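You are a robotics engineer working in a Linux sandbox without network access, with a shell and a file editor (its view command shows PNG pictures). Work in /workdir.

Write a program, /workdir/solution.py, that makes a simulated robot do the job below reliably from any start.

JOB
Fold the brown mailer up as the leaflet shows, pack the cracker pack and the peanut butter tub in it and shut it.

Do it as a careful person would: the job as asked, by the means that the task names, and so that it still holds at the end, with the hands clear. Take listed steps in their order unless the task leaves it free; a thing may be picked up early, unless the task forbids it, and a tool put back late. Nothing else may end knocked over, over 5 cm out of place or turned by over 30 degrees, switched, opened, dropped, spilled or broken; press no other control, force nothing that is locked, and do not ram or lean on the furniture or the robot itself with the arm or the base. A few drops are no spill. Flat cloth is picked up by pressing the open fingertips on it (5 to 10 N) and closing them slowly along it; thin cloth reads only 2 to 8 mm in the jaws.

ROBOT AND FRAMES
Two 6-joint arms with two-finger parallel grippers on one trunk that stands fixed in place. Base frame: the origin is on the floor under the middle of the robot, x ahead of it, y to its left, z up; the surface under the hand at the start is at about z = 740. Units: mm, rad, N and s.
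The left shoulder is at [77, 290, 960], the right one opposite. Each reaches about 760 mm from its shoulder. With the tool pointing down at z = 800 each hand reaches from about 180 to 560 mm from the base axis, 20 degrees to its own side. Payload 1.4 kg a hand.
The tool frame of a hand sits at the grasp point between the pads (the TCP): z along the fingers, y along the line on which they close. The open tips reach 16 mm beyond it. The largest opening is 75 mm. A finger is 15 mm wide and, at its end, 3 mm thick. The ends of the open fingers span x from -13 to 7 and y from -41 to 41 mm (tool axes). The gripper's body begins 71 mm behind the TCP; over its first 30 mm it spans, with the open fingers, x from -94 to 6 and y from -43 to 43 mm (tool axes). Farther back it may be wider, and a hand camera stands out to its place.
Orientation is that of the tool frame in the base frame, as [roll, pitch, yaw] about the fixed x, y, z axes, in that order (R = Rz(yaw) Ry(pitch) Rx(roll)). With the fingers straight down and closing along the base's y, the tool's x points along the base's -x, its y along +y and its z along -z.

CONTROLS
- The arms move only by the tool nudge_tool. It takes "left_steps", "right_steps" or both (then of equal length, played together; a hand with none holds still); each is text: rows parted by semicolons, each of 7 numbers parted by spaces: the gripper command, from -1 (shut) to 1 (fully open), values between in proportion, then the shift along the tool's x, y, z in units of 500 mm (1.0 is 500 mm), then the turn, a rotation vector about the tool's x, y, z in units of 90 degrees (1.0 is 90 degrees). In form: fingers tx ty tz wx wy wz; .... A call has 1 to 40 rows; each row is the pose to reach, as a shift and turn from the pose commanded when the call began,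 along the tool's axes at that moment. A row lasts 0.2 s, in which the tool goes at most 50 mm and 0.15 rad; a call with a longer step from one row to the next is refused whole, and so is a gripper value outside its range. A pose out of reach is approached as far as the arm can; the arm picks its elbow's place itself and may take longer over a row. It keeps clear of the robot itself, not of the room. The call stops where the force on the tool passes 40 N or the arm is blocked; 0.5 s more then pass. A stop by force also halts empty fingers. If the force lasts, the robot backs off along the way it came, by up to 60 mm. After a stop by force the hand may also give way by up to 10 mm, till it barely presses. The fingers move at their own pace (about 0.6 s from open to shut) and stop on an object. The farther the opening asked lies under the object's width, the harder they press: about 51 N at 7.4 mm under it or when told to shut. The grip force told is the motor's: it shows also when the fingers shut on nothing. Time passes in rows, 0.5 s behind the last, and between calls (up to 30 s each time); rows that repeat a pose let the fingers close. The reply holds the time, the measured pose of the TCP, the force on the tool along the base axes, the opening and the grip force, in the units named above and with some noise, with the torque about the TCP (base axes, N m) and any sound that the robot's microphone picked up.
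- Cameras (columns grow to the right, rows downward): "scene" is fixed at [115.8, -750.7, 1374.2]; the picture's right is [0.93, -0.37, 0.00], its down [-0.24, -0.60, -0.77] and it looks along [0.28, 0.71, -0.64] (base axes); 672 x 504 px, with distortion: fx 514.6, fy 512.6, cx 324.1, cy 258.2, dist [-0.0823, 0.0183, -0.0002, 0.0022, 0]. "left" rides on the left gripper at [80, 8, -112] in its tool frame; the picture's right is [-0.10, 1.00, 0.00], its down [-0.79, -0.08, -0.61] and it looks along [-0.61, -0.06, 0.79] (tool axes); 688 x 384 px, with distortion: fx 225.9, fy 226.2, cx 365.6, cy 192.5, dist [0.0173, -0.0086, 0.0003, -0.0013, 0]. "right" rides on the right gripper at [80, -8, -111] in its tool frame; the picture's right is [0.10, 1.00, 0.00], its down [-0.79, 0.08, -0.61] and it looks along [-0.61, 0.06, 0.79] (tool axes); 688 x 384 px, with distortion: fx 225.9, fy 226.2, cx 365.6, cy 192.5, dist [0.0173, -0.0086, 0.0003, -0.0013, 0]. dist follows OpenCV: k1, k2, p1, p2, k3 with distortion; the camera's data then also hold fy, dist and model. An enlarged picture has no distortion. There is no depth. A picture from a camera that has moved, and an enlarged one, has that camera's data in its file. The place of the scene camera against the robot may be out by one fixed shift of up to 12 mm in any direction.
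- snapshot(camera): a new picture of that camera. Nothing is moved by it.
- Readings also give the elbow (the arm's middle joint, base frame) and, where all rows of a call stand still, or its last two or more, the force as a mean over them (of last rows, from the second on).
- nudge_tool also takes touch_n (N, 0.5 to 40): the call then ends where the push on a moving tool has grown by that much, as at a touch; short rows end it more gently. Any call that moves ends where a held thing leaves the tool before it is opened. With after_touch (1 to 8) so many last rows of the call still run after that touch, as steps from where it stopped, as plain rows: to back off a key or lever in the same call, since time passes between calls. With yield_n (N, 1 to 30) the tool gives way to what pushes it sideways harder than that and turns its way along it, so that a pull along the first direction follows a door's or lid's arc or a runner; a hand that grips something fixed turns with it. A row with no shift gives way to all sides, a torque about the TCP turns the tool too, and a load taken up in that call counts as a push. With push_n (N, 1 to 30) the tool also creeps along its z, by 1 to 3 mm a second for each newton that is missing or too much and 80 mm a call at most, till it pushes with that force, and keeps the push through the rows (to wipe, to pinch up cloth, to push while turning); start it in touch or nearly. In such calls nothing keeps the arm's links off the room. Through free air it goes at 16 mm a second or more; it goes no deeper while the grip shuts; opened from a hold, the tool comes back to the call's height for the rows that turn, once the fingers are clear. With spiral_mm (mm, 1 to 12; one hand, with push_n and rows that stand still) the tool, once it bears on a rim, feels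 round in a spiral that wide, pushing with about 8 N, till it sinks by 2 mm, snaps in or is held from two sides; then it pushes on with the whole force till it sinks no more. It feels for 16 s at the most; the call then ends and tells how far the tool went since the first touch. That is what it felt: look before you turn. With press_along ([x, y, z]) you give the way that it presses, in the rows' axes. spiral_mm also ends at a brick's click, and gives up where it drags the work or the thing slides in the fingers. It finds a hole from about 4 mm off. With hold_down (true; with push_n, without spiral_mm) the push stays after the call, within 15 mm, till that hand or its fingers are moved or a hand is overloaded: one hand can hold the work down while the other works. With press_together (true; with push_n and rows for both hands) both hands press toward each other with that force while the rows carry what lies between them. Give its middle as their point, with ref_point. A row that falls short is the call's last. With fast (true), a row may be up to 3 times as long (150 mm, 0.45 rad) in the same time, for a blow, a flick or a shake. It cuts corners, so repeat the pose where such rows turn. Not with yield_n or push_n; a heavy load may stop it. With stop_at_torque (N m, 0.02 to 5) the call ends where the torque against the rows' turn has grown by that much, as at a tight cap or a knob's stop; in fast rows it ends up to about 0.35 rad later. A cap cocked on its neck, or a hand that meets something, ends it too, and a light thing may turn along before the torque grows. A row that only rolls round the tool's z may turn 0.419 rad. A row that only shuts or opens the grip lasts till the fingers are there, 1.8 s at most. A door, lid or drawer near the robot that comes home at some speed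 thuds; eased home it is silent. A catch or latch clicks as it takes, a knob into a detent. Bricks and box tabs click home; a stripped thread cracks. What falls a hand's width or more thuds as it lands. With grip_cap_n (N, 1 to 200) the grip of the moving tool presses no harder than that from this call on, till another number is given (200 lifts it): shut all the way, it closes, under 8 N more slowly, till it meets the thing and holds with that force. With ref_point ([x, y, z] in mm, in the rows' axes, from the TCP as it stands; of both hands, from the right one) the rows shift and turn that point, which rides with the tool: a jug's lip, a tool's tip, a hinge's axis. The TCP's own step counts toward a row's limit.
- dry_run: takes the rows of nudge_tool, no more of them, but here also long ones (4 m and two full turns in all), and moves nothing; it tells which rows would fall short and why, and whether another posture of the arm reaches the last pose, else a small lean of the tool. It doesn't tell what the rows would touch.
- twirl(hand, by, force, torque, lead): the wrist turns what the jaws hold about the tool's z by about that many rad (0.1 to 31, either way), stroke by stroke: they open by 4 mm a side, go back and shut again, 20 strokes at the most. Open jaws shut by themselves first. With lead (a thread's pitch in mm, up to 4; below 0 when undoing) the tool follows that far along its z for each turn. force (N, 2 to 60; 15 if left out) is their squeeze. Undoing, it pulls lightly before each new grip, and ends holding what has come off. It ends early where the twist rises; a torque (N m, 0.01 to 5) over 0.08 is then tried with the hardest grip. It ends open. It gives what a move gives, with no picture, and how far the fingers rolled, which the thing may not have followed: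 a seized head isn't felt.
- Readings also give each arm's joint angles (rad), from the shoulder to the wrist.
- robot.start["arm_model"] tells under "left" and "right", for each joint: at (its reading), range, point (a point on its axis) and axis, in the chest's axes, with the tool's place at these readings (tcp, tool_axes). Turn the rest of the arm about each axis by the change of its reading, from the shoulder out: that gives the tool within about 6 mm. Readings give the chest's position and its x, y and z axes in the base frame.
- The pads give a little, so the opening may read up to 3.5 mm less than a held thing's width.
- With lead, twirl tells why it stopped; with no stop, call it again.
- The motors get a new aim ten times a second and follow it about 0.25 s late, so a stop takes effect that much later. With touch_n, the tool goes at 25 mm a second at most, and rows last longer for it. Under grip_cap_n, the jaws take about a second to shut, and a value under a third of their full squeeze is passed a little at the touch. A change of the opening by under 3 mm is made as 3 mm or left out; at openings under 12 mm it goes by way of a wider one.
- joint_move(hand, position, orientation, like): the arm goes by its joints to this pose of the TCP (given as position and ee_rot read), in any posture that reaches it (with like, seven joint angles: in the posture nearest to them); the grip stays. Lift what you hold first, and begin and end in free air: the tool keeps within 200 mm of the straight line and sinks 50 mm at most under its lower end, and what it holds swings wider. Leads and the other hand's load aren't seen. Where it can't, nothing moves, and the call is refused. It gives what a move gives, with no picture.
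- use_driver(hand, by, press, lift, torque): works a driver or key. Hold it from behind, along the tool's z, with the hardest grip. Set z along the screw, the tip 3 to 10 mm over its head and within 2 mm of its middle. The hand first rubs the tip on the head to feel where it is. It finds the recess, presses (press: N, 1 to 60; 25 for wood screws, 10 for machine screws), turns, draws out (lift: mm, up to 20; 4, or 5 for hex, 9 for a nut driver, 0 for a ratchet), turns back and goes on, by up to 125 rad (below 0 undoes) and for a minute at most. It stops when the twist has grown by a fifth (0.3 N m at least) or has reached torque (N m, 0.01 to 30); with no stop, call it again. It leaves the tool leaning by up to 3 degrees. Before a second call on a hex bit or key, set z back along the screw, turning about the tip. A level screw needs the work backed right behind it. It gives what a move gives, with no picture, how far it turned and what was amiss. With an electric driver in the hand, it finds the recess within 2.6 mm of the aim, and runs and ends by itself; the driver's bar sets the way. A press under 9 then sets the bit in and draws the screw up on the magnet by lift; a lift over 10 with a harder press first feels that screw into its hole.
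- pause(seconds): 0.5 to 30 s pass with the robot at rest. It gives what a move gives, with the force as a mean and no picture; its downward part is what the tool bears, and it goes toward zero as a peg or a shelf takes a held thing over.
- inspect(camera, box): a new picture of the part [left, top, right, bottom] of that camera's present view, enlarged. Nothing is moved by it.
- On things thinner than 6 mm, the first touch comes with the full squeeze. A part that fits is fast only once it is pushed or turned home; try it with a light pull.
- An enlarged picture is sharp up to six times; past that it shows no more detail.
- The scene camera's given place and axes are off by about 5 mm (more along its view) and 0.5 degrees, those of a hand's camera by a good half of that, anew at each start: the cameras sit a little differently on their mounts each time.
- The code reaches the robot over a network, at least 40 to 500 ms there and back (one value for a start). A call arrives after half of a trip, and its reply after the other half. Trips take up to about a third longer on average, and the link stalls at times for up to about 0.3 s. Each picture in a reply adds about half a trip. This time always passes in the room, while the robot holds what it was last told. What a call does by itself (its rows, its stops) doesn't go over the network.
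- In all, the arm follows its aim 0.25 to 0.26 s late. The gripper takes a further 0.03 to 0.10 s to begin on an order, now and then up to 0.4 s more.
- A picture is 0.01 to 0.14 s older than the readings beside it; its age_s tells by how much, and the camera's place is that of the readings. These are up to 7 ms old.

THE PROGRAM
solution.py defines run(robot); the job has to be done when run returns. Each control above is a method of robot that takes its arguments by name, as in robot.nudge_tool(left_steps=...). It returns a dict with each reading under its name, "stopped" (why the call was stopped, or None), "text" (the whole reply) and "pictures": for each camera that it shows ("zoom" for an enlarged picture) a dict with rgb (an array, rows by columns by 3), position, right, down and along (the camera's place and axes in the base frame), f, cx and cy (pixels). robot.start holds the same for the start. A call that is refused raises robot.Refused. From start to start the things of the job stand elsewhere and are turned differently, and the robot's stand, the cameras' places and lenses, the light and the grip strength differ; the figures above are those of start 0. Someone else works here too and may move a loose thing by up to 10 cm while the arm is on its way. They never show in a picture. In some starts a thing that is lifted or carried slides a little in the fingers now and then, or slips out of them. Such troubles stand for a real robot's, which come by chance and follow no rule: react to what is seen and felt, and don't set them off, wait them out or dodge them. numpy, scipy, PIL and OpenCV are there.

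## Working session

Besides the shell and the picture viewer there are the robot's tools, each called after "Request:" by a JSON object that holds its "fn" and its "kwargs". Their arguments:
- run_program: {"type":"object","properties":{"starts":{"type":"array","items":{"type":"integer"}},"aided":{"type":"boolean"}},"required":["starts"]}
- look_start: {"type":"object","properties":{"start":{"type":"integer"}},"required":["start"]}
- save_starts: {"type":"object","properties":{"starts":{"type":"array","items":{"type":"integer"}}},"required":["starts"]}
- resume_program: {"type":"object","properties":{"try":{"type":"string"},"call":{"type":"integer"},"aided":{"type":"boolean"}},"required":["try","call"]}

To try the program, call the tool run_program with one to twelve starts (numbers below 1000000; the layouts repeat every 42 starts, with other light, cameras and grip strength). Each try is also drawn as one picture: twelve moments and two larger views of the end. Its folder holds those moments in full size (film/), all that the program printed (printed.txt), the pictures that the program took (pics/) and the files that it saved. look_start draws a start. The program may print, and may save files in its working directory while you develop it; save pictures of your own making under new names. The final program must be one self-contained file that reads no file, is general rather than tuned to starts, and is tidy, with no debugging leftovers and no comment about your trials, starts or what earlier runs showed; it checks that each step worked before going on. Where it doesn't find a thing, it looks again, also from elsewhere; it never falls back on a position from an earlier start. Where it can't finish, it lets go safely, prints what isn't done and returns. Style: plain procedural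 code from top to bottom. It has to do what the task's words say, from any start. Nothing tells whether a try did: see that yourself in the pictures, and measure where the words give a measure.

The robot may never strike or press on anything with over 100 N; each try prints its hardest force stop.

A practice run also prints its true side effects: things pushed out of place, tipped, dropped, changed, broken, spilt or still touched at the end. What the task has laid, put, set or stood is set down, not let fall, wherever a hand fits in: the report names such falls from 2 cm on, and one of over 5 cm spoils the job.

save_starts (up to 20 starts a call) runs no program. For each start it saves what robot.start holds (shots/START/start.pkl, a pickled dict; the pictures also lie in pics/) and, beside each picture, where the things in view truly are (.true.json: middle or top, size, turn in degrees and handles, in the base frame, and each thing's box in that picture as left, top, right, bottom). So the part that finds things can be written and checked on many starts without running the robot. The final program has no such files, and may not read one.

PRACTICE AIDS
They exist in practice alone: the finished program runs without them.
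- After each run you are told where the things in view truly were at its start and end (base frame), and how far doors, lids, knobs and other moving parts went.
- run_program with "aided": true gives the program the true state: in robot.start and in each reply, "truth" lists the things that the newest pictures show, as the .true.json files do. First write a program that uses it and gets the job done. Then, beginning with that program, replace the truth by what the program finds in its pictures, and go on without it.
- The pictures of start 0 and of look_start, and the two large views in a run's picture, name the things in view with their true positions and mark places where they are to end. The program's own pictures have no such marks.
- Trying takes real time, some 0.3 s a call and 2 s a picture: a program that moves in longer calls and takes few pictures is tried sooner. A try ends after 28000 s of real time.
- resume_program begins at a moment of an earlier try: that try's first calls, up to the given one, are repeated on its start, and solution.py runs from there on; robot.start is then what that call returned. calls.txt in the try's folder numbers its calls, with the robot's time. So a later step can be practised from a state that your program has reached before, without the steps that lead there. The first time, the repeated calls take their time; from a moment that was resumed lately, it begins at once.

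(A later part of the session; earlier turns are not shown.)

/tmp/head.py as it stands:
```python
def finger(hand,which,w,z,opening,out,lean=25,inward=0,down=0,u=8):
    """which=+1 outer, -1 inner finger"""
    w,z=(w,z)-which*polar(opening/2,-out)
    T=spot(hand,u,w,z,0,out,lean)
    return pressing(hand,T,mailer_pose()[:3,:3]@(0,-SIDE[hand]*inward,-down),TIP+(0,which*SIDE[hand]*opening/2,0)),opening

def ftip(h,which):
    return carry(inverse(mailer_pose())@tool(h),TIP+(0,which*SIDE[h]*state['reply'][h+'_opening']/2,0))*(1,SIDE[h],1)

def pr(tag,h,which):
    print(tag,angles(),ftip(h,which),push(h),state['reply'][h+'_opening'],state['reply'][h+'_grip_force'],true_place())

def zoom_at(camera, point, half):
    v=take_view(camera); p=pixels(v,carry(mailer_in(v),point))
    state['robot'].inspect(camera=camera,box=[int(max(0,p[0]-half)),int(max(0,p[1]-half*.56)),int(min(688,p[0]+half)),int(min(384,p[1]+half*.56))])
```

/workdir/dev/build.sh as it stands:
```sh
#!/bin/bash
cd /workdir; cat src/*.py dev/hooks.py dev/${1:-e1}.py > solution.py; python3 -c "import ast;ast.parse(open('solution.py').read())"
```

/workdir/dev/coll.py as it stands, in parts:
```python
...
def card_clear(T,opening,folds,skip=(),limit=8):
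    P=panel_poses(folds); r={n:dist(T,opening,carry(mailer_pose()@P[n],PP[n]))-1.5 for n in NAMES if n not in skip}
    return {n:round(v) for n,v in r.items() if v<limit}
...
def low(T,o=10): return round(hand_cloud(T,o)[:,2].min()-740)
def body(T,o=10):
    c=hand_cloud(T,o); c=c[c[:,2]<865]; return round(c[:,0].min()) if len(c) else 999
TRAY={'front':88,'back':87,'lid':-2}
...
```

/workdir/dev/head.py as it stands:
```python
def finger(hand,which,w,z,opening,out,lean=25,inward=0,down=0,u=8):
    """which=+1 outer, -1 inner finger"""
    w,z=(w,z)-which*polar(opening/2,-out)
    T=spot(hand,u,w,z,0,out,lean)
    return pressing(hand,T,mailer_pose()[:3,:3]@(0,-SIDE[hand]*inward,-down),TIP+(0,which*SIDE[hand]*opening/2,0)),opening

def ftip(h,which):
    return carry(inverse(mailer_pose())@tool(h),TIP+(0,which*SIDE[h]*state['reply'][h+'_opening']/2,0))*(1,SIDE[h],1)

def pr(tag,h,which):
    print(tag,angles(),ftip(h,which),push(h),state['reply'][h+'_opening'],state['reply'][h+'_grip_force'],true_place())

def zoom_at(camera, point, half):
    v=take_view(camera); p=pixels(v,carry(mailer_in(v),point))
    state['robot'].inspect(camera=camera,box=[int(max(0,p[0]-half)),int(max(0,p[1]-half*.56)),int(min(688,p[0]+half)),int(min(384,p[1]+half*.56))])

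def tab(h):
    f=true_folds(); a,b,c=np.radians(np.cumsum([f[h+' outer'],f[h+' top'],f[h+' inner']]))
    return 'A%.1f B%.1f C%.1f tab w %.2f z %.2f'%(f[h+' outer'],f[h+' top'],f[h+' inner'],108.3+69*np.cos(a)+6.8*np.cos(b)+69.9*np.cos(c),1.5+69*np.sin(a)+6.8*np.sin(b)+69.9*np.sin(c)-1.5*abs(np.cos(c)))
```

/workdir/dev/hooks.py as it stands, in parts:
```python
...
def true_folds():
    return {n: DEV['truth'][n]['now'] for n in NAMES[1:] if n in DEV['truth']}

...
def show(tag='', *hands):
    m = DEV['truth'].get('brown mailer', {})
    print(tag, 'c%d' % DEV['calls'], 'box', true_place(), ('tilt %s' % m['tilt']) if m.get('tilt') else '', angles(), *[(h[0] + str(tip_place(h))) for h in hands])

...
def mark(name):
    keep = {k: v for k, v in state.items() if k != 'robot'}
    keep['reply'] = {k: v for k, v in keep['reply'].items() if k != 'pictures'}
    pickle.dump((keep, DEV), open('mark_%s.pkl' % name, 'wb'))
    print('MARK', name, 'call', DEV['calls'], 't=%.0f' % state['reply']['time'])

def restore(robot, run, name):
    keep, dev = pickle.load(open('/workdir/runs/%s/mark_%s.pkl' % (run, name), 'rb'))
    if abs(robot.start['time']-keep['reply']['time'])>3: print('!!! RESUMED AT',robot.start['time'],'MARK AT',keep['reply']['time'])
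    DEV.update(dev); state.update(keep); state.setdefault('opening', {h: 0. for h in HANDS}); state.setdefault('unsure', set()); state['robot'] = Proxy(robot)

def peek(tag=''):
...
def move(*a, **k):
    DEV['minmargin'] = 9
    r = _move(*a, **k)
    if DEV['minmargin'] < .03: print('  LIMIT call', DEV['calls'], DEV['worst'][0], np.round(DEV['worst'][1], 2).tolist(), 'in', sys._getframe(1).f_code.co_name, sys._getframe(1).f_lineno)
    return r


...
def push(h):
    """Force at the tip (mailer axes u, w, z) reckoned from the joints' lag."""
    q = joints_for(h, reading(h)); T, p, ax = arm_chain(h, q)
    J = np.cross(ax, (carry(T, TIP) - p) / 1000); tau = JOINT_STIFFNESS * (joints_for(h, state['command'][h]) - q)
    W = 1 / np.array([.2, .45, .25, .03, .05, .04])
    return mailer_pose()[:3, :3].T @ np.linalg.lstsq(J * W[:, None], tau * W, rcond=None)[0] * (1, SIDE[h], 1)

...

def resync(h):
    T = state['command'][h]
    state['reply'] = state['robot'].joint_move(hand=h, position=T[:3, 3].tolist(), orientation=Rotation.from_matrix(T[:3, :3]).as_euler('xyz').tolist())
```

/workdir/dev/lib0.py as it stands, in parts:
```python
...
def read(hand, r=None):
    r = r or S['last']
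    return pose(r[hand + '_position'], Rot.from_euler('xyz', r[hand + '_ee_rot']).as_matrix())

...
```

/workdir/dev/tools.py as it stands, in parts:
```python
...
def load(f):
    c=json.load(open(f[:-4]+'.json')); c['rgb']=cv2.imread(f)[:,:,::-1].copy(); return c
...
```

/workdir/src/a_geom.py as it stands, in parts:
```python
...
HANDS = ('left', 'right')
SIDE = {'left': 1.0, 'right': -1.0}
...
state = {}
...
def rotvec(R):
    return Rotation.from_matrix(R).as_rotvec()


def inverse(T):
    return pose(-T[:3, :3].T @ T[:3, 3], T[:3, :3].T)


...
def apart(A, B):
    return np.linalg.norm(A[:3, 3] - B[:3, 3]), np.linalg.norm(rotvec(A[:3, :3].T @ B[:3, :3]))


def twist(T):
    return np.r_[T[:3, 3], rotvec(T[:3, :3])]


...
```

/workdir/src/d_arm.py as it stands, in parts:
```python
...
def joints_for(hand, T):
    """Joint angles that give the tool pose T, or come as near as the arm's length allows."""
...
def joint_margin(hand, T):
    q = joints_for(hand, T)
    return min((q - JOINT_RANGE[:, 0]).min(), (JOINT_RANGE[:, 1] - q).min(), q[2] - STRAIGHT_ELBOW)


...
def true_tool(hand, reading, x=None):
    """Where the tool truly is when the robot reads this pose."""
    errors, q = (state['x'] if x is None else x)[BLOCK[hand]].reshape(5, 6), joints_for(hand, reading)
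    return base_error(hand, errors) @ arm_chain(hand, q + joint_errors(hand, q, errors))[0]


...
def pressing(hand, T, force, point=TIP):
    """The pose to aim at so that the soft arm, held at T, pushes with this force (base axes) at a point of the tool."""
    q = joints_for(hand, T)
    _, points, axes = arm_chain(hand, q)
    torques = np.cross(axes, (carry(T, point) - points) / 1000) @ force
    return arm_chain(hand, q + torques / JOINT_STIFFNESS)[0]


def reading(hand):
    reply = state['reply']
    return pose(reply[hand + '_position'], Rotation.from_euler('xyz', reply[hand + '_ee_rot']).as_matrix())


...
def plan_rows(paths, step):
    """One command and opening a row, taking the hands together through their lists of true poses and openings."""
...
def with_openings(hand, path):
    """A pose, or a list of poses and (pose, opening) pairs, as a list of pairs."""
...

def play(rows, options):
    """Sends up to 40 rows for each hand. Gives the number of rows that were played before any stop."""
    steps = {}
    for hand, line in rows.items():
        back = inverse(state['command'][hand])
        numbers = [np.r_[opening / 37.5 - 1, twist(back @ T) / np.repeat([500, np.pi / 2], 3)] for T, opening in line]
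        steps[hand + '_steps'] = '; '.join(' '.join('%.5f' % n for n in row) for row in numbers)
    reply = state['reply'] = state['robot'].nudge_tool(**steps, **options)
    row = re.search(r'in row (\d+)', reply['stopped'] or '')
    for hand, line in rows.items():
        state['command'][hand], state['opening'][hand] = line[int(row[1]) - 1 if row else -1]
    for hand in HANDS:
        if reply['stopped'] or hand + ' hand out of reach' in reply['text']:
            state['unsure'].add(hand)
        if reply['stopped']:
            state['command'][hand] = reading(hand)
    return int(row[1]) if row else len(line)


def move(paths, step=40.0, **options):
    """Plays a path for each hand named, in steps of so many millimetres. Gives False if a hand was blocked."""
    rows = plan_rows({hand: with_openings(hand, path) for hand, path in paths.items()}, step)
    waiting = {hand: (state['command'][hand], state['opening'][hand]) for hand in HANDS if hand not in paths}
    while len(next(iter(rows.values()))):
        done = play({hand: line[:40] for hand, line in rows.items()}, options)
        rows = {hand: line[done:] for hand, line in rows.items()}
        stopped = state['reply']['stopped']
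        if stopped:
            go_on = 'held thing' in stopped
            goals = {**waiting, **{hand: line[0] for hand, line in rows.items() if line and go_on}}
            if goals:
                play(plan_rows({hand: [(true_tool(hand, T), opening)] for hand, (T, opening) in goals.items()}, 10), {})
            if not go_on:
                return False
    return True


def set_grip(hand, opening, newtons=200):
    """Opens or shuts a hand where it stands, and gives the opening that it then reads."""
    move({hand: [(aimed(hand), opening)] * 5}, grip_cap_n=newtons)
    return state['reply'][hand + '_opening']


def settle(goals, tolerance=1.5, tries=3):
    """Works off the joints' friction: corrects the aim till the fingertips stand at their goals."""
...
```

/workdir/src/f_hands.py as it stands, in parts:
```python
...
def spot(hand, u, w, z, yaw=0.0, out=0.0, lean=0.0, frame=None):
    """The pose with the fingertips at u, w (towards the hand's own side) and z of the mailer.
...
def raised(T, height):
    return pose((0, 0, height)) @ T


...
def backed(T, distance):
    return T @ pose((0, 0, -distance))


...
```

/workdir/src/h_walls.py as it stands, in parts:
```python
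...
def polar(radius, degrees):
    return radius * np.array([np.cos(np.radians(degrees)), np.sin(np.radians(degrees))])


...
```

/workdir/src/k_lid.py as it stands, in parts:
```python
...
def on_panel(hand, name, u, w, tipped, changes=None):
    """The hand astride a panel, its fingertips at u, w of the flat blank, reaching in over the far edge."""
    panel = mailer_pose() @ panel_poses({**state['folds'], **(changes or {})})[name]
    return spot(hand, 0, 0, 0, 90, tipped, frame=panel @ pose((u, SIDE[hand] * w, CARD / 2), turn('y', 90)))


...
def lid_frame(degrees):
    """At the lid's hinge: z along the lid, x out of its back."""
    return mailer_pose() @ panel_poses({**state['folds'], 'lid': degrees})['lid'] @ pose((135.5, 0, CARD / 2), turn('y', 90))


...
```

```bash
cd /workdir; cat > /tmp/t1.py <<'E'
import sys; sys.path.insert(0,'/workdir/dev')
from coll import *
def wing_jaws(hand,lid,wing,tipped,s=78,r=38,behind=4,lean=0):
    w,depth=polar(r,wing)+(97,0)+polar(4,wing-90)
    return spot(hand,(behind-depth)/2,w,s,90,tipped,lean,frame=lid_frame(lid)),behind+depth
for X in (370,400):
  state['x'][66:]=(X,0,0); state['folds']=dict(TRAY,flap=52)
  for tipped in (50,60,70,80):
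    print('X',X,'tipped',tipped)
    for lid,wing in ((0,35),(0,70),(0,105),(0,140),(0,172),(25,105),(50,105),(60,105),(50,172),(65,172)):
        T,o=wing_jaws('right',lid,wing,tipped)
        f=dict(state['folds'],lid=lid,**{'right wing':wing})
        print('  ',lid,wing,'o%.0f'%o,'m%.2f'%joint_margin('right',T),np.round(joints_for('right',T),2).tolist(),card_clear(T,o,f),low(T,o),body(T,o))
E
python3 /tmp/t1.py
```

```text
X 370 tipped 50
   0 35 o23 m0.66 [0.15, 0.48, 1.67, 0.87, 0.7, -1.35] {'right wing': -1} 139 999
   0 70 o38 m0.67 [0.19, 0.45, 1.72, 0.8, 0.71, -1.28] {'right wing': -1} 140 999
   0 105 o42 m0.69 [0.25, 0.44, 1.73, 0.73, 0.72, -1.19] {'lid': 2, 'right wing': 0} 140 999
   0 140 o31 m0.70 [0.3, 0.47, 1.69, 0.69, 0.73, -1.12] {'lid': 2, 'flap': -6, 'right wing': 0} 139 999
   0 172 o13 m0.70 [0.31, 0.51, 1.64, 0.69, 0.74, -1.09] {'lid': 2, 'flap': -10, 'right wing': 2} 139 999
   25 105 o42 m0.71 [0.33, 0.1, 2.35, 0.02, 0.87, -1.17] {'lid': 2, 'right wing': 0} 119 373
   50 105 o42 m0.23 [0.44, 0.15, 2.82, -0.87, 1.06, -1.23] {'lid': 2, 'right wing': 0} 87 290
   60 105 o42 m0.13 [0.49, 0.43, 2.93, -1.38, 1.13, -1.29] {'lid': 2, 'right outer': 5, 'right top': 3, 'right inner': 3, 'right wing': 0} 73 247
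   50 172 o13 m0.33 [0.54, 0.16, 2.72, -0.81, 1.14, -1.18] {'lid': 2, 'flap': -10, 'right wing': 2} 98 311
   65 172 o13 m0.04 [0.62, 0.51, 2.87, -1.49, 1.27, -1.28] {'lid': 2, 'flap': -10, 'right wing': 2} 79 237
X 370 tipped 60
   0 35 o23 m0.49 [0.08, 0.5, 1.72, 0.82, 0.53, -1.4] {'right wing': -1} 112 410
   0 70 o38 m0.50 [0.13, 0.46, 1.79, 0.72, 0.53, -1.31] {'right wing': -1} 112 402
   0 105 o42 m0.51 [0.19, 0.45, 1.82, 0.61, 0.54, -1.2] {'lid': 2, 'right wing': 0} 112 401
   0 140 o31 m0.52 [0.24, 0.47, 1.8, 0.53, 0.56, -1.11] {'lid': 2, 'flap': 2, 'right wing': 0} 112 406
   0 172 o13 m0.53 [0.26, 0.5, 1.75, 0.51, 0.57, -1.07] {'lid': 2, 'flap': -8, 'right wing': 2} 112 415
   25 105 o42 m0.62 [0.24, 0.16, 2.39, -0.11, 0.65, -1.19] {'lid': 2, 'right wing': 0} 94 374
   50 105 o42 m0.24 [0.32, 0.27, 2.81, -1.0, 0.78, -1.27] {'lid': 2, 'right wing': 0} 69 290
   60 105 o42 m0.05 [0.34, 0.54, 2.89, -1.48, 0.83, -1.32] {'lid': 2, 'right outer': 5, 'right top': 2, 'right inner': 2, 'right wing': 0} 58 244
   50 172 o13 m0.32 [0.42, 0.27, 2.73, -0.97, 0.88, -1.2] {'lid': 2, 'flap': -8, 'right wing': 2} 79 313
   65 172 o13 m-0.06 [0.48, 0.61, 2.85, -1.6, 0.97, -1.31] {'lid': 2, 'flap': -8, 'right wing': 2} 66 237
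X 370 tipped 70
   0 35 o23 m0.31 [0.03, 0.55, 1.76, 0.79, 0.35, -1.48] {'right wing': 0} 86 409
   0 70 o38 m0.32 [0.08, 0.5, 1.85, 0.64, 0.35, -1.35] {'right wing': 0} 86 401
   0 105 o42 m0.33 [0.14, 0.47, 1.9, 0.45, 0.37, -1.18] {'lid': 2, 'right wing': 1} 86 399
   0 140 o31 m0.35 [0.19, 0.48, 1.91, 0.32, 0.39, -1.05] {'lid': 2, 'right wing': 1} 86 404
   0 172 o13 m0.36 [0.21, 0.51, 1.87, 0.28, 0.4, -1.0] {'lid': 2, 'flap': 1, 'right wing': 2} 85 413
   25 105 o42 m0.41 [0.17, 0.26, 2.41, -0.26, 0.44, -1.19] {'lid': 2, 'right wing': 1} 70 374
   50 105 o42 m0.29 [0.21, 0.42, 2.76, -1.12, 0.53, -1.28] {'lid': 2, 'right wing': 1} 51 290
   60 105 o42 m0.00 [0.23, 0.64, 2.82, -1.53, 0.56, -1.33] {'lid': 2, 'right outer': 3, 'right top': 2, 'right inner': 2, 'right wing': 1} 44 241
   50 172 o13 m0.35 [0.32, 0.41, 2.7, -1.12, 0.62, -1.19] {'lid': 2, 'flap': 1, 'right wing': 2} 61 312
   65 172 o13 m-0.12 [0.36, 0.7, 2.78, -1.66, 0.69, -1.31] {'lid': 2, 'flap': 1, 'right wing': 2} 54 238
X 370 tipped 80
   0 35 o23 m0.14 [-0.01, 0.64, 1.76, 0.85, 0.18, -1.61] {'right wing': 0} 61 407
   0 70 o38 m0.14 [0.04, 0.55, 1.9, 0.54, 0.18, -1.36] {'right wing': 1} 62 400
   0 105 o42 m0.16 [0.1, 0.51, 2.01, 0.16, 0.2, -1.04] {'lid': 2, 'right wing': 1} 62 398
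   0 140 o31 m0.19 [0.15, 0.51, 2.05, -0.09, 0.22, -0.83] {'lid': 2, 'right wing': 2} 62 403
   0 172 o13 m0.20 [0.17, 0.54, 2.02, -0.17, 0.24, -0.75] {'lid': 2, 'right wing': 2} 61 412
   25 105 o42 m0.21 [0.12, 0.38, 2.43, -0.51, 0.24, -1.1] {'lid': 2, 'right wing': 1} 47 351
   50 105 o42 m0.26 [0.14, 0.58, 2.69, -1.27, 0.29, -1.23] {'lid': 2, 'right wing': 1} 34 296
   60 105 o42 m-0.05 [0.15, 0.76, 2.72, -1.59, 0.31, -1.3] {'lid': 2, 'right outer': 2, 'right top': 1, 'right inner': 2, 'right wing': 1} 31 248
   50 172 o13 m0.21 [0.25, 0.57, 2.64, -1.32, 0.39, -1.12] {'lid': 2, 'right wing': 2} 45 324
   65 172 o13 m-0.18 [0.27, 0.8, 2.69, -1.72, 0.43, -1.27] {'lid': 2, 'right wing': 2} 42 251
X 400 tipped 50
   0 35 o23 m0.59 [0.13, 0.59, 1.49, 0.95, 0.7, -1.36] {'right wing': -1} 139 999
   0 70 o38 m0.66 [0.18, 0.56, 1.54, 0.88, 0.71, -1.3] {'right wing': -1} 140 999
   0 105 o42 m0.68 [0.23, 0.56, 1.56, 0.81, 0.72, -1.21] {'lid': 2, 'right wing': 0} 140 999
   0 140 o31 m0.69 [0.28, 0.58, 1.52, 0.77, 0.73, -1.15] {'lid': 2, 'flap': -6, 'right wing': 0} 139 999
   0 172 o13 m0.70 [0.29, 0.62, 1.46, 0.78, 0.73, -1.12] {'lid': 2, 'flap': -10, 'right wing': 2} 139 999
   25 105 o42 m0.81 [0.3, 0.2, 2.22, 0.06, 0.85, -1.2] {'lid': 2, 'right wing': 0} 119 403
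   50 105 o42 m0.35 [0.39, 0.22, 2.71, -0.81, 1.01, -1.26] {'lid': 2, 'right wing': 0} 87 320
   60 105 o42 m0.24 [0.43, 0.44, 2.82, -1.27, 1.08, -1.31] {'lid': 2, 'right outer': 5, 'right top': 3, 'right inner': 3, 'right wing': 0} 73 277
   50 172 o13 m0.44 [0.48, 0.23, 2.61, -0.76, 1.09, -1.21] {'lid': 2, 'flap': -10, 'right wing': 2} 98 341
   65 172 o13 m0.15 [0.55, 0.52, 2.77, -1.39, 1.2, -1.31] {'lid': 2, 'flap': -10, 'right wing': 2} 79 267
X 400 tipped 60
   0 35 o23 m0.49 [0.08, 0.61, 1.55, 0.9, 0.52, -1.42] {'right wing': -1} 112 440
   0 70 o38 m0.49 [0.12, 0.57, 1.62, 0.8, 0.53, -1.33] {'right wing': -1} 112 432
   0 105 o42 m0.51 [0.18, 0.56, 1.65, 0.69, 0.54, -1.23] {'lid': 2, 'right wing': 0} 112 431
   0 140 o31 m0.52 [0.22, 0.57, 1.63, 0.62, 0.55, -1.14] {'lid': 2, 'flap': 2, 'right wing': 0} 112 436
   0 172 o13 m0.52 [0.24, 0.61, 1.58, 0.61, 0.56, -1.11] {'lid': 2, 'flap': -8, 'right wing': 2} 112 445
   25 105 o42 m0.60 [0.22, 0.26, 2.26, -0.05, 0.64, -1.22] {'lid': 2, 'right wing': 0} 94 404
   50 105 o42 m0.36 [0.28, 0.33, 2.69, -0.92, 0.75, -1.29] {'lid': 2, 'right wing': 0} 69 320
   60 105 o42 m0.19 [0.3, 0.53, 2.78, -1.35, 0.79, -1.34] {'lid': 2, 'right outer': 5, 'right top': 2, 'right inner': 2, 'right wing': 0} 58 274
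   50 172 o13 m0.44 [0.38, 0.33, 2.61, -0.89, 0.84, -1.22] {'lid': 2, 'flap': -8, 'right wing': 2} 79 343
   65 172 o13 m0.07 [0.42, 0.6, 2.74, -1.47, 0.92, -1.33] {'lid': 2, 'flap': -8, 'right wing': 2} 66 267
X 400 tipped 70
   0 35 o23 m0.31 [0.03, 0.66, 1.59, 0.87, 0.35, -1.48] {'right wing': 0} 86 439
   0 70 o38 m0.32 [0.07, 0.6, 1.68, 0.72, 0.35, -1.36] {'right wing': 0} 86 431
   0 105 o42 m0.33 [0.13, 0.57, 1.74, 0.54, 0.36, -1.21] {'lid': 2, 'right wing': 1} 86 429
   0 140 o31 m0.35 [0.18, 0.58, 1.74, 0.42, 0.38, -1.08] {'lid': 2, 'right wing': 1} 86 434
   0 172 o13 m0.35 [0.2, 0.61, 1.7, 0.38, 0.39, -1.03] {'lid': 2, 'flap': 1, 'right wing': 2} 85 443
   25 105 o42 m0.40 [0.16, 0.34, 2.28, -0.19, 0.43, -1.22] {'lid': 2, 'right wing': 1} 70 404
   50 105 o42 m0.42 [0.19, 0.45, 2.64, -1.02, 0.5, -1.3] {'lid': 2, 'right wing': 1} 51 320
   60 105 o42 m0.15 [0.2, 0.63, 2.7, -1.39, 0.53, -1.35] {'lid': 2, 'right outer': 3, 'right top': 2, 'right inner': 2, 'right wing': 1} 44 271
   50 172 o13 m0.48 [0.29, 0.45, 2.58, -1.03, 0.59, -1.21] {'lid': 2, 'flap': 1, 'right wing': 2} 61 342
   65 172 o13 m0.01 [0.32, 0.69, 2.67, -1.52, 0.65, -1.32] {'lid': 2, 'flap': 1, 'right wing': 2} 54 268
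X 400 tipped 80
   0 35 o23 m0.14 [-0.01, 0.73, 1.58, 0.92, 0.18, -1.61] {'right wing': 0} 61 437
   0 70 o38 m0.14 [0.03, 0.65, 1.73, 0.62, 0.18, -1.37] {'right wing': 1} 62 430
   0 105 o42 m0.16 [0.09, 0.6, 1.85, 0.26, 0.19, -1.08] {'lid': 2, 'right wing': 1} 62 428
   0 140 o31 m0.18 [0.14, 0.6, 1.88, 0.02, 0.22, -0.87] {'lid': 2, 'right wing': 2} 62 433
   0 172 o13 m0.20 [0.16, 0.63, 1.86, -0.05, 0.23, -0.79] {'lid': 2, 'right wing': 2} 61 442
   25 105 o42 m0.20 [0.11, 0.46, 2.29, -0.42, 0.24, -1.13] {'lid': 2, 'right wing': 1} 47 381
   50 105 o42 m0.24 [0.13, 0.6, 2.56, -1.15, 0.28, -1.26] {'lid': 2, 'right wing': 1} 34 326
   60 105 o42 m0.09 [0.13, 0.74, 2.6, -1.44, 0.29, -1.32] {'lid': 2, 'right outer': 2, 'right top': 1, 'right inner': 2, 'right wing': 1} 31 278
   50 172 o13 m0.33 [0.22, 0.6, 2.51, -1.21, 0.37, -1.14] {'lid': 2, 'right wing': 2} 45 354
   65 172 o13 m-0.05 [0.24, 0.79, 2.57, -1.58, 0.4, -1.28] {'lid': 2, 'right wing': 2} 42 281
```

```bash
cd /workdir; cat > /tmp/t2.py <<'E'
import sys; sys.path.insert(0,'/workdir/dev')
from coll import *
for X in (370,400):
  state['x'][66:]=(X,0,0); state['folds']=dict(TRAY)
  for tipped in (55,65,75,85):
    print('X',X,'tipped',tipped)
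    for flap in (0,40,80,100,120,135):
        T=on_panel('right','flap',292,70,tipped,{'flap':flap})
        f=dict(state['folds'],flap=flap)
        print('  ',flap,'m%.2f'%joint_margin('right',T),np.round(joints_for('right',T),2).tolist(),card_clear(T,4,f,skip=('flap',)),low(T),body(T))
E
python3 /tmp/t2.py
```

```text
X 370 tipped 55
   0 m0.53 [0.25, 0.51, 1.37, 1.0, 0.63, -1.14] {} 202 999
   40 m0.81 [0.34, 0.02, 2.21, 0.02, 0.85, -1.2] {} 189 999
   80 m0.32 [0.42, 0.18, 2.74, -1.17, 1.03, -1.45] {} 172 999
   100 m-0.34 [0.43, 0.64, 2.75, -1.88, 1.04, -1.61] {} 138 999
   120 m-0.80 [0.41, 1.04, 2.56, -2.33, 0.99, -1.77] {} 61 211
   135 m-0.96 [0.38, 1.25, 2.34, -2.5, 0.93, -1.87] {'lid': 7, 'right front ear': -1, 'right outer': -10, 'right top': -10, 'right inner': -9} 11 238
X 370 tipped 65
   0 m0.43 [0.2, 0.47, 1.52, 0.82, 0.46, -1.11] {} 175 999
   40 m0.58 [0.26, 0.08, 2.24, -0.12, 0.62, -1.2] {} 167 999
   80 m0.33 [0.31, 0.25, 2.69, -1.21, 0.74, -1.45] {} 169 999
   100 m-0.27 [0.32, 0.63, 2.7, -1.81, 0.75, -1.61] {} 139 999
   120 m-0.69 [0.3, 0.98, 2.55, -2.22, 0.72, -1.76] {} 76 250
   135 m-0.86 [0.28, 1.16, 2.36, -2.4, 0.68, -1.86] {'lid': 8, 'right outer': 1, 'right top': 1, 'right inner': 6, 'right wing': 4} 34 265
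X 370 tipped 75
   0 m0.26 [0.16, 0.44, 1.69, 0.54, 0.29, -0.99] {} 150 999
   40 m0.37 [0.2, 0.17, 2.27, -0.3, 0.41, -1.16] {} 146 999
   80 m0.30 [0.23, 0.35, 2.61, -1.24, 0.48, -1.45] {} 162 999
   100 m-0.18 [0.23, 0.62, 2.61, -1.71, 0.49, -1.61] {} 140 999
   120 m-0.54 [0.22, 0.9, 2.5, -2.07, 0.47, -1.78] {'right wing': 7} 93 294
   135 m-0.71 [0.21, 1.06, 2.35, -2.25, 0.44, -1.89] {'lid': 7, 'right wing': -1} 60 296
X 370 tipped 85
   0 m0.11 [0.13, 0.42, 1.95, -0.18, 0.15, -0.53] {} 127 999
   40 m0.18 [0.15, 0.3, 2.29, -0.68, 0.21, -0.95] {} 127 999
   80 m0.22 [0.17, 0.46, 2.5, -1.3, 0.25, -1.4] {} 156 999
   100 m-0.06 [0.17, 0.63, 2.5, -1.59, 0.25, -1.63] {} 141 999
   120 m-0.29 [0.16, 0.81, 2.43, -1.83, 0.25, -1.86] {'right wing': 1} 102 344
   135 m-0.42 [0.16, 0.94, 2.34, -1.95, 0.23, -2.03] {'lid': 6, 'right wing': -1} 80 351
X 400 tipped 55
   0 m0.43 [0.23, 0.64, 1.15, 1.1, 0.63, -1.17] {} 202 999
   40 m0.79 [0.31, 0.13, 2.09, 0.05, 0.82, -1.22] {} 189 999
   80 m0.41 [0.38, 0.25, 2.62, -1.13, 0.98, -1.46] {} 172 999
   100 m-0.24 [0.39, 0.65, 2.64, -1.78, 1.0, -1.61] {} 138 999
   120 m-0.68 [0.37, 1.02, 2.46, -2.22, 0.95, -1.76] {} 61 241
   135 m-0.86 [0.34, 1.23, 2.24, -2.39, 0.9, -1.85] {'lid': 7, 'right front ear': -1, 'right outer': -10, 'right top': -10, 'right inner': -9} 11 268
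X 400 tipped 65
   0 m0.42 [0.19, 0.6, 1.32, 0.92, 0.46, -1.14] {} 175 999
   40 m0.57 [0.24, 0.19, 2.12, -0.08, 0.6, -1.22] {} 167 999
   80 m0.38 [0.28, 0.32, 2.57, -1.15, 0.71, -1.46] {} 169 999
   100 m-0.18 [0.29, 0.64, 2.58, -1.71, 0.72, -1.61] {} 139 999
   120 m-0.58 [0.27, 0.97, 2.43, -2.11, 0.69, -1.75] {} 76 280
   135 m-0.76 [0.26, 1.16, 2.24, -2.29, 0.65, -1.84] {'lid': 8, 'right outer': 1, 'right top': 1, 'right inner': 6, 'right wing': 4} 34 295
X 400 tipped 75
   0 m0.25 [0.15, 0.56, 1.5, 0.64, 0.29, -1.03] {} 150 999
   40 m0.36 [0.18, 0.27, 2.13, -0.25, 0.39, -1.18] {} 146 999
   80 m0.36 [0.2, 0.41, 2.48, -1.17, 0.46, -1.45] {} 162 999
   100 m-0.09 [0.21, 0.65, 2.49, -1.62, 0.47, -1.61] {} 140 999
   120 m-0.43 [0.2, 0.91, 2.38, -1.97, 0.45, -1.77] {'right wing': 7} 93 324
   135 m-0.61 [0.19, 1.07, 2.23, -2.15, 0.43, -1.87] {'lid': 7, 'right wing': -1} 60 326
X 400 tipped 85
   0 m0.11 [0.12, 0.52, 1.79, -0.08, 0.14, -0.57] {} 127 999
   40 m0.17 [0.14, 0.39, 2.16, -0.61, 0.2, -0.97] {} 127 999
   80 m0.20 [0.15, 0.52, 2.37, -1.22, 0.24, -1.4] {} 156 999
   100 m0.03 [0.15, 0.67, 2.38, -1.51, 0.24, -1.63] {} 141 999
   120 m-0.20 [0.15, 0.84, 2.31, -1.74, 0.23, -1.85] {'right wing': 1} 102 374
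   135 m-0.33 [0.14, 0.96, 2.21, -1.86, 0.22, -2.01] {'lid': 6, 'right wing': -1} 80 381
```

```bash
cd /workdir; cat dev/head.py - > dev/e1.py <<'E'

def lid_push(hand, T, lid, inward, along, closing):
    F = lid_frame(lid)[:3, :3] @ (-closing, -SIDE[hand] * inward, -along)
    return pressing(hand, T, F)

def wing_jaws(hand,lid,wing,behind,inward=0,along=0,closing=0):
    w,depth=polar(38,wing)+(97,0)+polar(4,wing-90)
    return lid_push(hand,spot(hand,(behind-depth)/2,w,76,90,62,frame=lid_frame(lid)),lid,inward,along,closing),behind+depth

def run(robot):
    restore(robot,'063_start16','ready')
    state['folds']=true_folds()
    lid=state['folds']['lid']; W={h:state['folds'][h+' wing']-22 for h in HANDS}
    G={h:wing_jaws(h,lid,W[h],12) for h in HANDS}
    move({h:[(raised(backed(G[h][0],70),30),G[h][1]),backed(G[h][0],40)] for h in HANDS}); show('beside','left','right')
    move(G,step=15); settle({h:G[h][0] for h in HANDS}); show('astride','left','right')
    for t,b in ((.33,12),(.66,12),(.85,10),(1,1)):
        move({h:wing_jaws(h,lid,W[h]+t*(118-W[h]),b,2.5*t) for h in HANDS},step=6); show('wing %s'%t,'left','right')
    for l in (0,10,20,30,40,50):
        move({h:wing_jaws(h,l,118,0,2.5,4,1.8*min(1,l/20)) for h in HANDS},step=6); show('lid %s'%l,'left','right'); print('     ',push('left'),push('right'))
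    peek('down'); mark('down')
E
dev/build.sh
```

```text
(no output)
```

Request:
{"fn": "resume_program", "kwargs": {"try": "063_start16", "call": 293, "aided": true}}

```text
start 16: the program ran to its end; ended at 543 s after 16 calls; force stops 0; side effects: none; picture: runs/064_start16/film.png
truly, at the start (base frame, mm): brown mailer middle [317.0, -63.0, 741.0], turned -121.0 degrees; cracker pack middle [428.0, -468.0, 749.0], turned 176.0 degrees; brown mailer inside top [321.0, -65.0, 743.0], turned -121.0 degrees; peanut butter tub middle [460.0, 274.0, 752.0], turned -111.0 degrees; brown mailer left front ear middle [302.0, 104.0, 741.0], turned to -0.0 degrees (shut 90.0, open 0.0); brown mailer left outer wall middle [392.0, 60.0, 741.0], turned to 0.0 degrees (shut 90.0, open 0.0); brown mailer left wall top middle [411.0, 92.0, 741.0], turned to 0.0 degrees (shut 90.0, open 0.0); brown mailer left inner wall middle [431.0, 124.0, 741.0], turned to 0.0 degrees (shut 90.0, open 0.0); brown mailer front wall middle [231.0, -10.0, 741.0], turned to 0.0 degrees (shut 90.0, open 0.0); brown mailer right outer wall middle [243.0, -185.0, 741.0], turned to 0.0 degrees (shut 90.0, open 0.0); brown mailer right back ear middle [333.0, -230.0, 741.0], turned to 0.0 degrees (shut 90.0, open 0.0); brown mailer left back ear middle [473.0, 1.0, 741.0], turned to 0.0 degrees (shut 90.0, open 0.0); brown mailer right wall top middle [223.0, -217.0, 741.0], turned to 0.0 degrees (shut 90.0, open 0.0); brown mailer right inner wall middle [204.0, -249.0, 741.0], turned to 0.0 degrees (shut 90.0, open 0.0); brown mailer right front ear middle [162.0, -126.0, 741.0], turned to -0.0 degrees (shut 90.0, open 0.0); brown mailer back wall middle [404.0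, -115.0, 741.0], turned to -0.0 degrees (shut 90.0, open 0.0)
truly, at the end (base frame, mm): brown mailer middle [390.0, -8.0, 741.0], turned -85.0 degrees; cracker pack middle [428.0, -468.0, 749.0], turned 176.0 degrees; brown mailer inside top [394.0, -8.0, 743.0], turned -85.0 degrees; peanut butter tub middle [460.0, 274.0, 752.0], turned -111.0 degrees; brown mailer right lid wing middle [439.0, -106.0, 876.0], turned to 79.1 degrees (shut 90.0, open 0.0); brown mailer right wall top middle [400.0, -113.0, 811.0], turned to 80.9 degrees (shut 90.0, open 0.0); brown mailer left lid wing middle [424.0, 106.0, 876.0], turned to 57.3 degrees (shut 90.0, open 0.0); brown mailer right outer wall middle [400.0, -117.0, 776.0], turned to 89.7 degrees (shut 90.0, open 0.0); brown mailer right inner wall middle [399.0, -109.0, 778.0], turned to 98.4 degrees (shut 90.0, open 0.0); brown mailer right front ear middle [363.0, -116.0, 775.0], turned to 89.6 degrees (shut 90.0, open 0.0); brown mailer left wall top middle [381.0, 96.0, 811.0], turned to 80.1 degrees (shut 90.0, open 0.0); brown mailer left outer wall middle [381.0, 100.0, 776.0], turned to 89.7 degrees (shut 90.0, open 0.0); brown mailer left front ear middle [344.0, 93.0, 775.0], turned to 89.6 degrees (shut 90.0, open 0.0); brown mailer left inner wall middle [381.0, 93.0, 778.0], turned to 99.2 degrees (shut 90.0, open 0.0); brown mailer lid middle [456.0, -3.0, 875.0], turned to 1.5 degrees (shut 90.0, open 0.0); brown mailer tuck flap middle [429.0, -5.0, 958.0], turned to 54.1 degrees (shut 90.0, open 0.0)
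truly, parts that move: brown mailer left front ear turns from 90 (shut) to 0 (open) degrees: -0 at the start, -0 to 89.6 on the way, 89.6 at the end; brown mailer left outer wall turns from 90 (shut) to 0 (open) degrees: 0 at the start, 0 to 89.7 on the way, 89.7 at the end; brown mailer left wall top turns from 90 (shut) to 0 (open) degrees: 0 at the start, 0 to 80.1 on the way, 80.1 at the end; brown mailer left inner wall turns from 90 (shut) to 0 (open) degrees: 0 at the start, 0 to 99.2 on the way, 99.2 at the end; brown mailer front wall turns from 90 (shut) to 0 (open) degrees: 0 at the start, 0 to 89.4 on the way, 89.4 at the end; brown mailer right outer wall turns from 90 (shut) to 0 (open) degrees: 0 at the start, 0 to 89.7 on the way, 89.7 at the end; brown mailer right back ear turns from 90 (shut) to 0 (open) degrees: 0 at the start, 0 to 0 on the way, 0 at the end; brown mailer left back ear turns from 90 (shut) to 0 (open) degrees: 0 at the start, 0 to 0 on the way, 0 at the end
, -1.92] in run 1234
beside c294 box [390.  -8.   5.]  F=89 B=90 T=54 lfe~90 lbe~90 lo=90 lt=80 li=99 lw=57 rfe~90 rbe~90 ro=90 rt=81 ri=98 rw=71 l[ 69.3 208.8 242.9] r[ 56.8 186.1 209.7]
astride c298 box [390.  -8.   5.]  F=89 B=90 T=54 lfe~90 lbe~90 lo=90 lt=80 li=99 lw=57 rfe~90 rbe~90 ro=90 rt=81 ri=98 rw=71 l[ 65.  162.2 198.7] r[ 58.  134.8 168.7]
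wing 0.33 c299 box [390.  -8.   5.]  F=89 B=90 T=54 lfe~90 lbe~90 lo=90 lt=80 li=99 lw=57 rfe~90 rbe~90 ro=90 rt=81 ri=98 rw=71 l[ 53.3 164.3 214.3] r[ 52.5 135.8 187. ]
wing 0.66 c300 box [390.  -8.   5.]  F=89 B=90 T=54 lfe~90 lbe~90 lo=90 lt=80 li=99 lw=57 rfe~90 rbe~90 ro=90 rt=81 ri=98 rw=71 l[ 48.  145.4 216. ] r[ 51.8 120.2 190.3]
wing 0.85 c301 box [390.  -8.   5.]  F=89 B=90 T=54 lfe~90 lbe~90 lo=90 lt=80 li=99 lw=57 rfe~90 rbe~90 ro=90 rt=81 ri=98 rw=71 l[ 44.7 134.1 216.2] r[ 50.6 109.9 191.1]
wing 1 c302 box [390.  -8.   5.]  F=89 B=90 T=54 lfe~90 lbe~90 lo=90 lt=80 li=99 lw=57 rfe~90 rbe~90 ro=90 rt=81 ri=98 rw=71 l[ 40.5 125.3 215. ] r[ 47.9 102.4 191.7]
lid 0 c303 box [390.  -8.   5.]  F=89 B=90 L=2 T=54 lfe~90 lbe~90 lo=90 lt=80 li=99 lw=57 rfe~90 rbe~90 ro=90 rt=81 ri=98 rw=72 l[ 32.7 134.4 202.8] r[ 42.5 107.2 180.4]
      [ 23.1 -62.5 -65.3] [ 12.7 -22.7 -22.8]
lid 10 c304 box [390.  -8.   5.]  F=89 B=90 L=2 T=54 lfe~90 lbe~90 lo=90 lt=80 li=99 lw=57 rfe~90 rbe~90 ro=90 rt=81 ri=98 rw=79 l[ 14.9 140.4 195.3] r[ 25.9 108.3 171. ]
      [ 31.1 -77.  -80. ] [ 17.6 -27.7 -25.9]
lid 20 c305 box [390.  -8.   5.]  F=89 B=90 L=2 T=54 lfe~90 lbe~90 lo=90 lt=80 li=99 lw=57 rfe~90 rbe~90 ro=90 rt=81 ri=98 rw=79 l[ -2.  146.2 187.6] r[  7.9 109.1 160.9]
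      [ 44.7 -97.1 -98.7] [ 23.5 -33.2 -28.3]
lid 30 c306 box [390.  -8.   5.]  F=89 B=90 L=2 T=54 lfe~90 lbe~90 lo=90 lt=80 li=99 lw=57 rfe~90 rbe~90 ro=90 rt=81 ri=98 rw=79 l[-11.3 148.7 181.2] r[  0.4 109.5 152.4]
      [  68.7 -124.9 -119.3] [ 31.4 -38.7 -29. ]
lid 40 c307 box [390.  -8.   5.]  F=89 B=90 L=2 T=54 lfe~90 lbe~90 lo=90 lt=80 li=99 lw=57 rfe~90 rbe~90 ro=90 rt=81 ri=98 rw=79 l[-19.1 150.7 172.7] r[ -6.8 109.9 143.4]
      [ 105.8 -167.  -146.5] [ 40.6 -44.3 -27.5]
lid 50 c308 box [390.  -8.   5.]  F=89 B=90 L=2 T=54 lfe~90 lbe~90 lo=90 lt=80 li=99 lw=57 rfe~90 rbe~90 ro=90 rt=81 ri=98 rw=79 l[-24.4 153.1 161.5] r[ -9.6 111.2 135.9]
      [ 163.2 -230.8 -177.2] [ 43.3 -42.4 -17.6]
PEEK down c309 box [390.  -8.   5.]  F=89 B~90 L=2 T=54 lfe~90 lbe~90 lo=90 lt=80 li=99 lw=57 rfe=90 rbe~90 ro=90 rt=81 ri=98 rw=79
MARK down call 309 t=543
```

```bash
cd /workdir; head -c 1500 runs/064_start16/printed.txt; echo; head -30 runs/064_start16/texts.txt | cut -c1-400
```

```text
  REACH call 294 ['left hand out of reach, approached as far as the arm can: row 11 (row 11: joint 4 at its end (1 is at the shoulder); short by 6.0 mm and 0.052 rad)']
  LIMIT call 294 right [-0.06, 0.69, 1.21, 1.54, 0.51, -1.92] in run 1234
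beside c294 box [390.  -8.   5.]  F=89 B=90 T=54 lfe~90 lbe~90 lo=90 lt=80 li=99 lw=57 rfe~90 rbe~90 ro=90 rt=81 ri=98 rw=71 l[ 69.3 208.8 242.9] r[ 56.8 186.1 209.7]
astride c298 box [390.  -8.   5.]  F=89 B=90 T=54 lfe~90 lbe~90 lo=90 lt=80 li=99 lw=57 rfe~90 rbe~90 ro=90 rt=81 ri=98 rw=71 l[ 65.  162.2 198.7] r[ 58.  134.8 168.7]
wing 0.33 c299 box [390.  -8.   5.]  F=89 B=90 T=54 lfe~90 lbe~90 lo=90 lt=80 li=99 lw=57 rfe~90 rbe~90 ro=90 rt=81 ri=98 rw=71 l[ 53.3 164.3 214.3] r[ 52.5 135.8 187. ]
wing 0.66 c300 box [390.  -8.   5.]  F=89 B=90 T=54 lfe~90 lbe~90 lo=90 lt=80 li=99 lw=57 rfe~90 rbe~90 ro=90 rt=81 ri=98 rw=71 l[ 48.  145.4 216. ] r[ 51.8 120.2 190.3]
wing 0.85 c301 box [390.  -8.   5.]  F=89 B=90 T=54 lfe~90 lbe~90 lo=90 lt=80 li=99 lw=57 rfe~90 rbe~90 ro=90 rt=81 ri=98 rw=71 l[ 44.7 134.1 216.2] r[ 50.6 109.9 191.1]
wing 1 c302 box [390.  -8.   5.]  F=89 B=90 T=54 lfe~90 lbe~90 lo=90 lt=80 li=99 lw=57 rfe~90 rbe~90 ro=90 rt=81 ri=98 rw=71 l[ 40.5 125.3 215. ] r[ 47.9 102.4 191.7]
lid 0 c303 box [390.  -8.   5.]  F=89 B=90 L=2 T=54 lfe~90 lbe~90 lo=90 lt=80 li=99 lw=57 rfe~90 rbe~90 ro=90 rt=81 ri=98 rw=72 l[ 32.7 134.4 202.8] r[ 42.5 107.2 180.4]
      [ 23.1 -62.5 -65.3] [ 12.7 -22.7 -22.8]
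lid 10 c304 box [390.  -8.   
#294 nudge_tool
time: 525.2
left_position: [438.2, 218.2, 994.0]
left_ee_rot: [-3.054, 0.92, 1.63]
left_wrist_force: [0.7, -0.5, 0.5]
left_wrist_torque: [0.06, -0.05, 0.01]
left_opening: 30.0
left_grip_force: 0.1
left_joint angles: [-0.063, 0.499, 0.0, 1.271, 1.522, 0.656, -1.691]
left_elbow: [206.1, 308.9, 1192.1]
left hand out of reach, approached as far as the arm can: row 11 (row 11: joint 4 at its end (1 is at the shoulder); short by 6.0 mm and 0.052 rad)
right_position: [465.7, -205.9, 957.0]
right_ee_rot: [-3.032, 1.089, -1.387]
right_wrist_force: [-2.2, 1.4, 0.0]
right_wrist_torque: [0.01, -0.01, -0.01]
right_opening: 39.1
right_grip_force: 0.1
right_joint angles: [-0.08, 0.653, 0.0, 1.26, 1.492, 0.497, -1.925]
right_elbow: [240.1, -314.2, 1170.0]
left joints allow a turn about the tool's z of: [0.349, -0.175]
right joints allow a turn about the tool's z of: [0.349, 0.0]
chest position: [0.1, -0.1, 960.0]
chest axes: [[1.0, 0.0, 0.0], [0.0, 1.0, 0.0], [0.0, 0.0, 1.0]]
#295 nudge_tool
time: 526.4
left_position: [434.7, 186.3, 967.8]
left_ee_rot: [-3.033, 0.92, 1.648]
left_wrist_force: [6.5, 2.3, 2.2]
left_wrist_torque: [0.07, 0.02, -0.01]
left_opening: 30.0
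```

```bash
cd /workdir; cat > /tmp/t3.py <<'E'
import sys; sys.path.insert(0,'/workdir/dev')
from coll import *
for run,name in (('062_start16','tray'),('062_start16','wings'),('062_start16','flap'),('063_start16','ready'),('064_start16','down')):
    keep,dev=pickle.load(open('runs/%s/mark_%s.pkl'%(run,name),'rb')); state.update(keep)
    print(run,name)
    for h in HANDS:
        print('  ',h,state['command'][h][:3,3]-reading(h)[:3,3],np.degrees(rotvec(state['command'][h][:3,:3]@reading(h)[:3,:3].T)), state['unsure'])
E
python3 /tmp/t3.py; sed -n 1,6p runs/064_start16/calls.txt | cut -c1-300; grep -n "^29[0-9]" runs/064_start16/calls.txt | cut -c1-250
```

```text
062_start16 tray
   left [-0.4  0.1  1.1] [-0.3 -0.1  0.3] set()
   right [-0.4  0.9  1.9] [ 0.1 -0.1 -0. ] set()
062_start16 wings
   left [  8.7 -47.6 -39.1] [-8.6 -5.9  8.6] {'left'}
   right [ 0.5 -1.9 -0.2] [ 0.  -0.  -0.1] {'left'}
062_start16 flap
   left [  8.9 -47.9 -38.6] [-8.6 -5.9  8.6] {'left'}
   right [-1.7 -1.6 -1.4] [-0.2  0.1  0.1] {'left'}
063_start16 ready
   left [  7.6 -48.1 -37. ] [-8.9 -6.2  8.7] {'left'}
   right [ 1.6  0.  -0.4] [ 0.1  0.4 -0.4] {'left'}
064_start16 down
   left [ 15.6 -64.8 -74.8] [-9.6 -7.7  5.9] {'left'}
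   right [ -3.3  27.4 -45.7] [0.1 0.  0.4] {'left'}
1 1.6 s nudge_tool
2 1.6 s snapshot
3 1.7 s snapshot
4 8.5 s nudge_tool
5 8.5 s snapshot
6 9.1 s snapshot
290:290 521.5 s nudge_tool
291:291 521.6 s inspect
292:292 521.7 s snapshot
293:293 521.9 s snapshot
294:294 525.2 s nudge_tool
295:295 526.4 s nudge_tool
296:296 527.2 s nudge_tool
297:297 528.0 s nudge_tool
298:298 528.7 s nudge_tool
299:299 530.3 s nudge_tool
```

```bash
cd /workdir; cat runs/*/texts.txt | grep -i "reach" | sed 's/[0-9.]\+/N/g' | sort | uniq -c | sort -rn | head -20; cat runs/*/printed.txt | grep "STOP" | sed 's/[0-9.]\+/N/g' | sort | uniq -c | sort -rn | head; cat runs/*/printed.txt | grep REACH | grep -v "row \([0-9]*\) (row" | head
```

```text
      9 right hand out of reach, approached as far as the arm can: row N (row N: the arm would meet the other arm; short by N mm and N rad)
      2 right hand out of reach, approached as far as the arm can: row N (row N: the arm would meet the robot's body; short by N mm and N rad)
      2 left hand out of reach, approached as far as the arm can: row N (row N: joint N at its end (N is at the shoulder); short by N mm and N rad)
      1 left hand out of reach, approached as far as the arm can: row N (row N: the arm would meet the other arm; short by N mm and N rad)
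      5   STOP call N stopped in row N (right hand): the force on the tool passed its limit at N N (the readings are from after the stop); the commanded pose is now the me
      3   STOP call N stopped in row N (left hand): the held thing left the tool; the commanded pose is now the measured one
      2   STOP call N stopped in row N (right hand): the held thing left the tool; the commanded pose is now the measured one
      1 STOP stopped in row N (right hand): the force on the tool changed by as much as was asked; the commanded pose now lies on the row's line, as far along as the tool got
      1 STOP stopped in row N (left hand): the force on the tool passed its limit at N N (the readings are from after the stop); the commanded pose is now the measured one
      1   STOP call N stopped in row N (left hand): the force on the tool passed its limit at N N (the readings are from after the stop); the commanded pose is now the mea
      1   STOP call N stopped in row N (left hand): the arm was blocked (arm near the other arm); the commanded pose is now the measured one
```

```bash
cd /workdir; python3 - <<'E'
s=open('src/d_arm.py').read()
a=s.index('def play(rows, options):'); b=s.index('def set_grip(')
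s=s[:a]+'''def play(rows, options):
    """Sends up to 40 rows for each hand. Gives the number of rows that were played before any stop."""
    steps = {}
    for hand, line in rows.items():
        back = inverse(state['command'][hand])
        numbers = [np.r_[opening / 37.5 - 1, twist(back @ T) / np.repeat([500, np.pi / 2], 3)] for T, opening in line]
        steps[hand + '_steps'] = '; '.join(' '.join('%.5f' % n for n in row) for row in numbers)
    reply = state['reply'] = state['robot'].nudge_tool(**steps, **options)
    last = re.search(r'(?:stopped in|as far as the arm can:) row (\\d+)', (reply['stopped'] or '') + reply['text'])
    done = int(last[1]) if last else len(line)
    for hand, line in rows.items():
        state['command'][hand], state['opening'][hand] = line[done - 1]
    for hand in HANDS:
        if reply['stopped'] or hand + ' hand out of reach' in reply['text']:
            state['command'][hand] = reading(hand)
            state['unsure'].add(hand)
    return done


def move(paths, step=40.0, **options):
    """Plays a path for each hand named, in steps of so many millimetres. Gives False if a hand was blocked."""
    rows = plan_rows({hand: with_openings(hand, path) for hand, path in paths.items()}, step)
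    waiting = {hand: (state['command'][hand], state['opening'][hand]) for hand in HANDS if hand not in paths}
    while len(next(iter(rows.values()))):
        done = play({hand: line[:40] for hand, line in rows.items()}, options)
        rows = {hand: line[done:] for hand, line in rows.items()}
        stopped = state['reply']['stopped']
        blocked = bool(stopped) and 'held thing' not in stopped or 'would meet' in state['reply']['text']
        if stopped or 'out of reach' in state['reply']['text']:
            goals = {**(waiting if stopped else {}), **{hand: line[0] for hand, line in rows.items() if line and not blocked}}
            if goals:
                play(plan_rows({hand: [(true_tool(hand, T), opening)] for hand, (T, opening) in goals.items()}, 10), {})
        if blocked:
            return False
    return True


def resync(hands):
    """After a stop the robot's command is only known roughly; in free air a move by the joints sets it anew."""
    for hand in hands:
        T = state['command'][hand]
        if hand in state['unsure'] or apart(T, reading(hand))[0] > 10:
            try:
                state['reply'] = state['robot'].joint_move(
                    hand=hand, position=T[:3, 3].tolist(), like=list(state['reply'][hand + '_joint angles']),
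                    orientation=Rotation.from_matrix(T[:3, :3]).as_euler('xyz').tolist())
                state['unsure'].discard(hand)
            except state['robot'].Refused:
                pass


'''+s[b:]
open('src/d_arm.py','w').write(s)
s=open('dev/hooks.py').read()
s=s[:s.index('def resync(h):')]
open('dev/hooks.py','w').write(s)
s=open('dev/e1.py').read()
s=s.replace("    state['folds']=true_folds()\n","    state['folds']=true_folds(); state['command']['left']=reading('left'); resync(HANDS)\n")
s=s.replace("(raised(backed(G[h][0],70),30),G[h][1])","(backed(G[h][0],70),G[h][1])")
open('dev/e1.py','w').write(s)
E
dev/build.sh; python3 -c "
import pickle
k,d=pickle.load(open('/workdir/runs/063_start16/mark_ready.pkl','rb')); print(list(k['reply'].keys()))"
```

```text
['stopped', 'text', 'time', 'left_position', 'left_ee_rot', 'left_wrist_force', 'left_wrist_torque', 'left_opening', 'left_grip_force', 'left_joint angles', 'left_elbow', 'right_position', 'right_ee_rot', 'right_wrist_force', 'right_wrist_torque', 'right_opening', 'right_grip_force', 'right_joint angles', 'right_elbow', "left joints allow a turn about the tool's z of", "right joints allow a turn about the tool's z of", 'chest position', 'chest axes', 'truth']
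```

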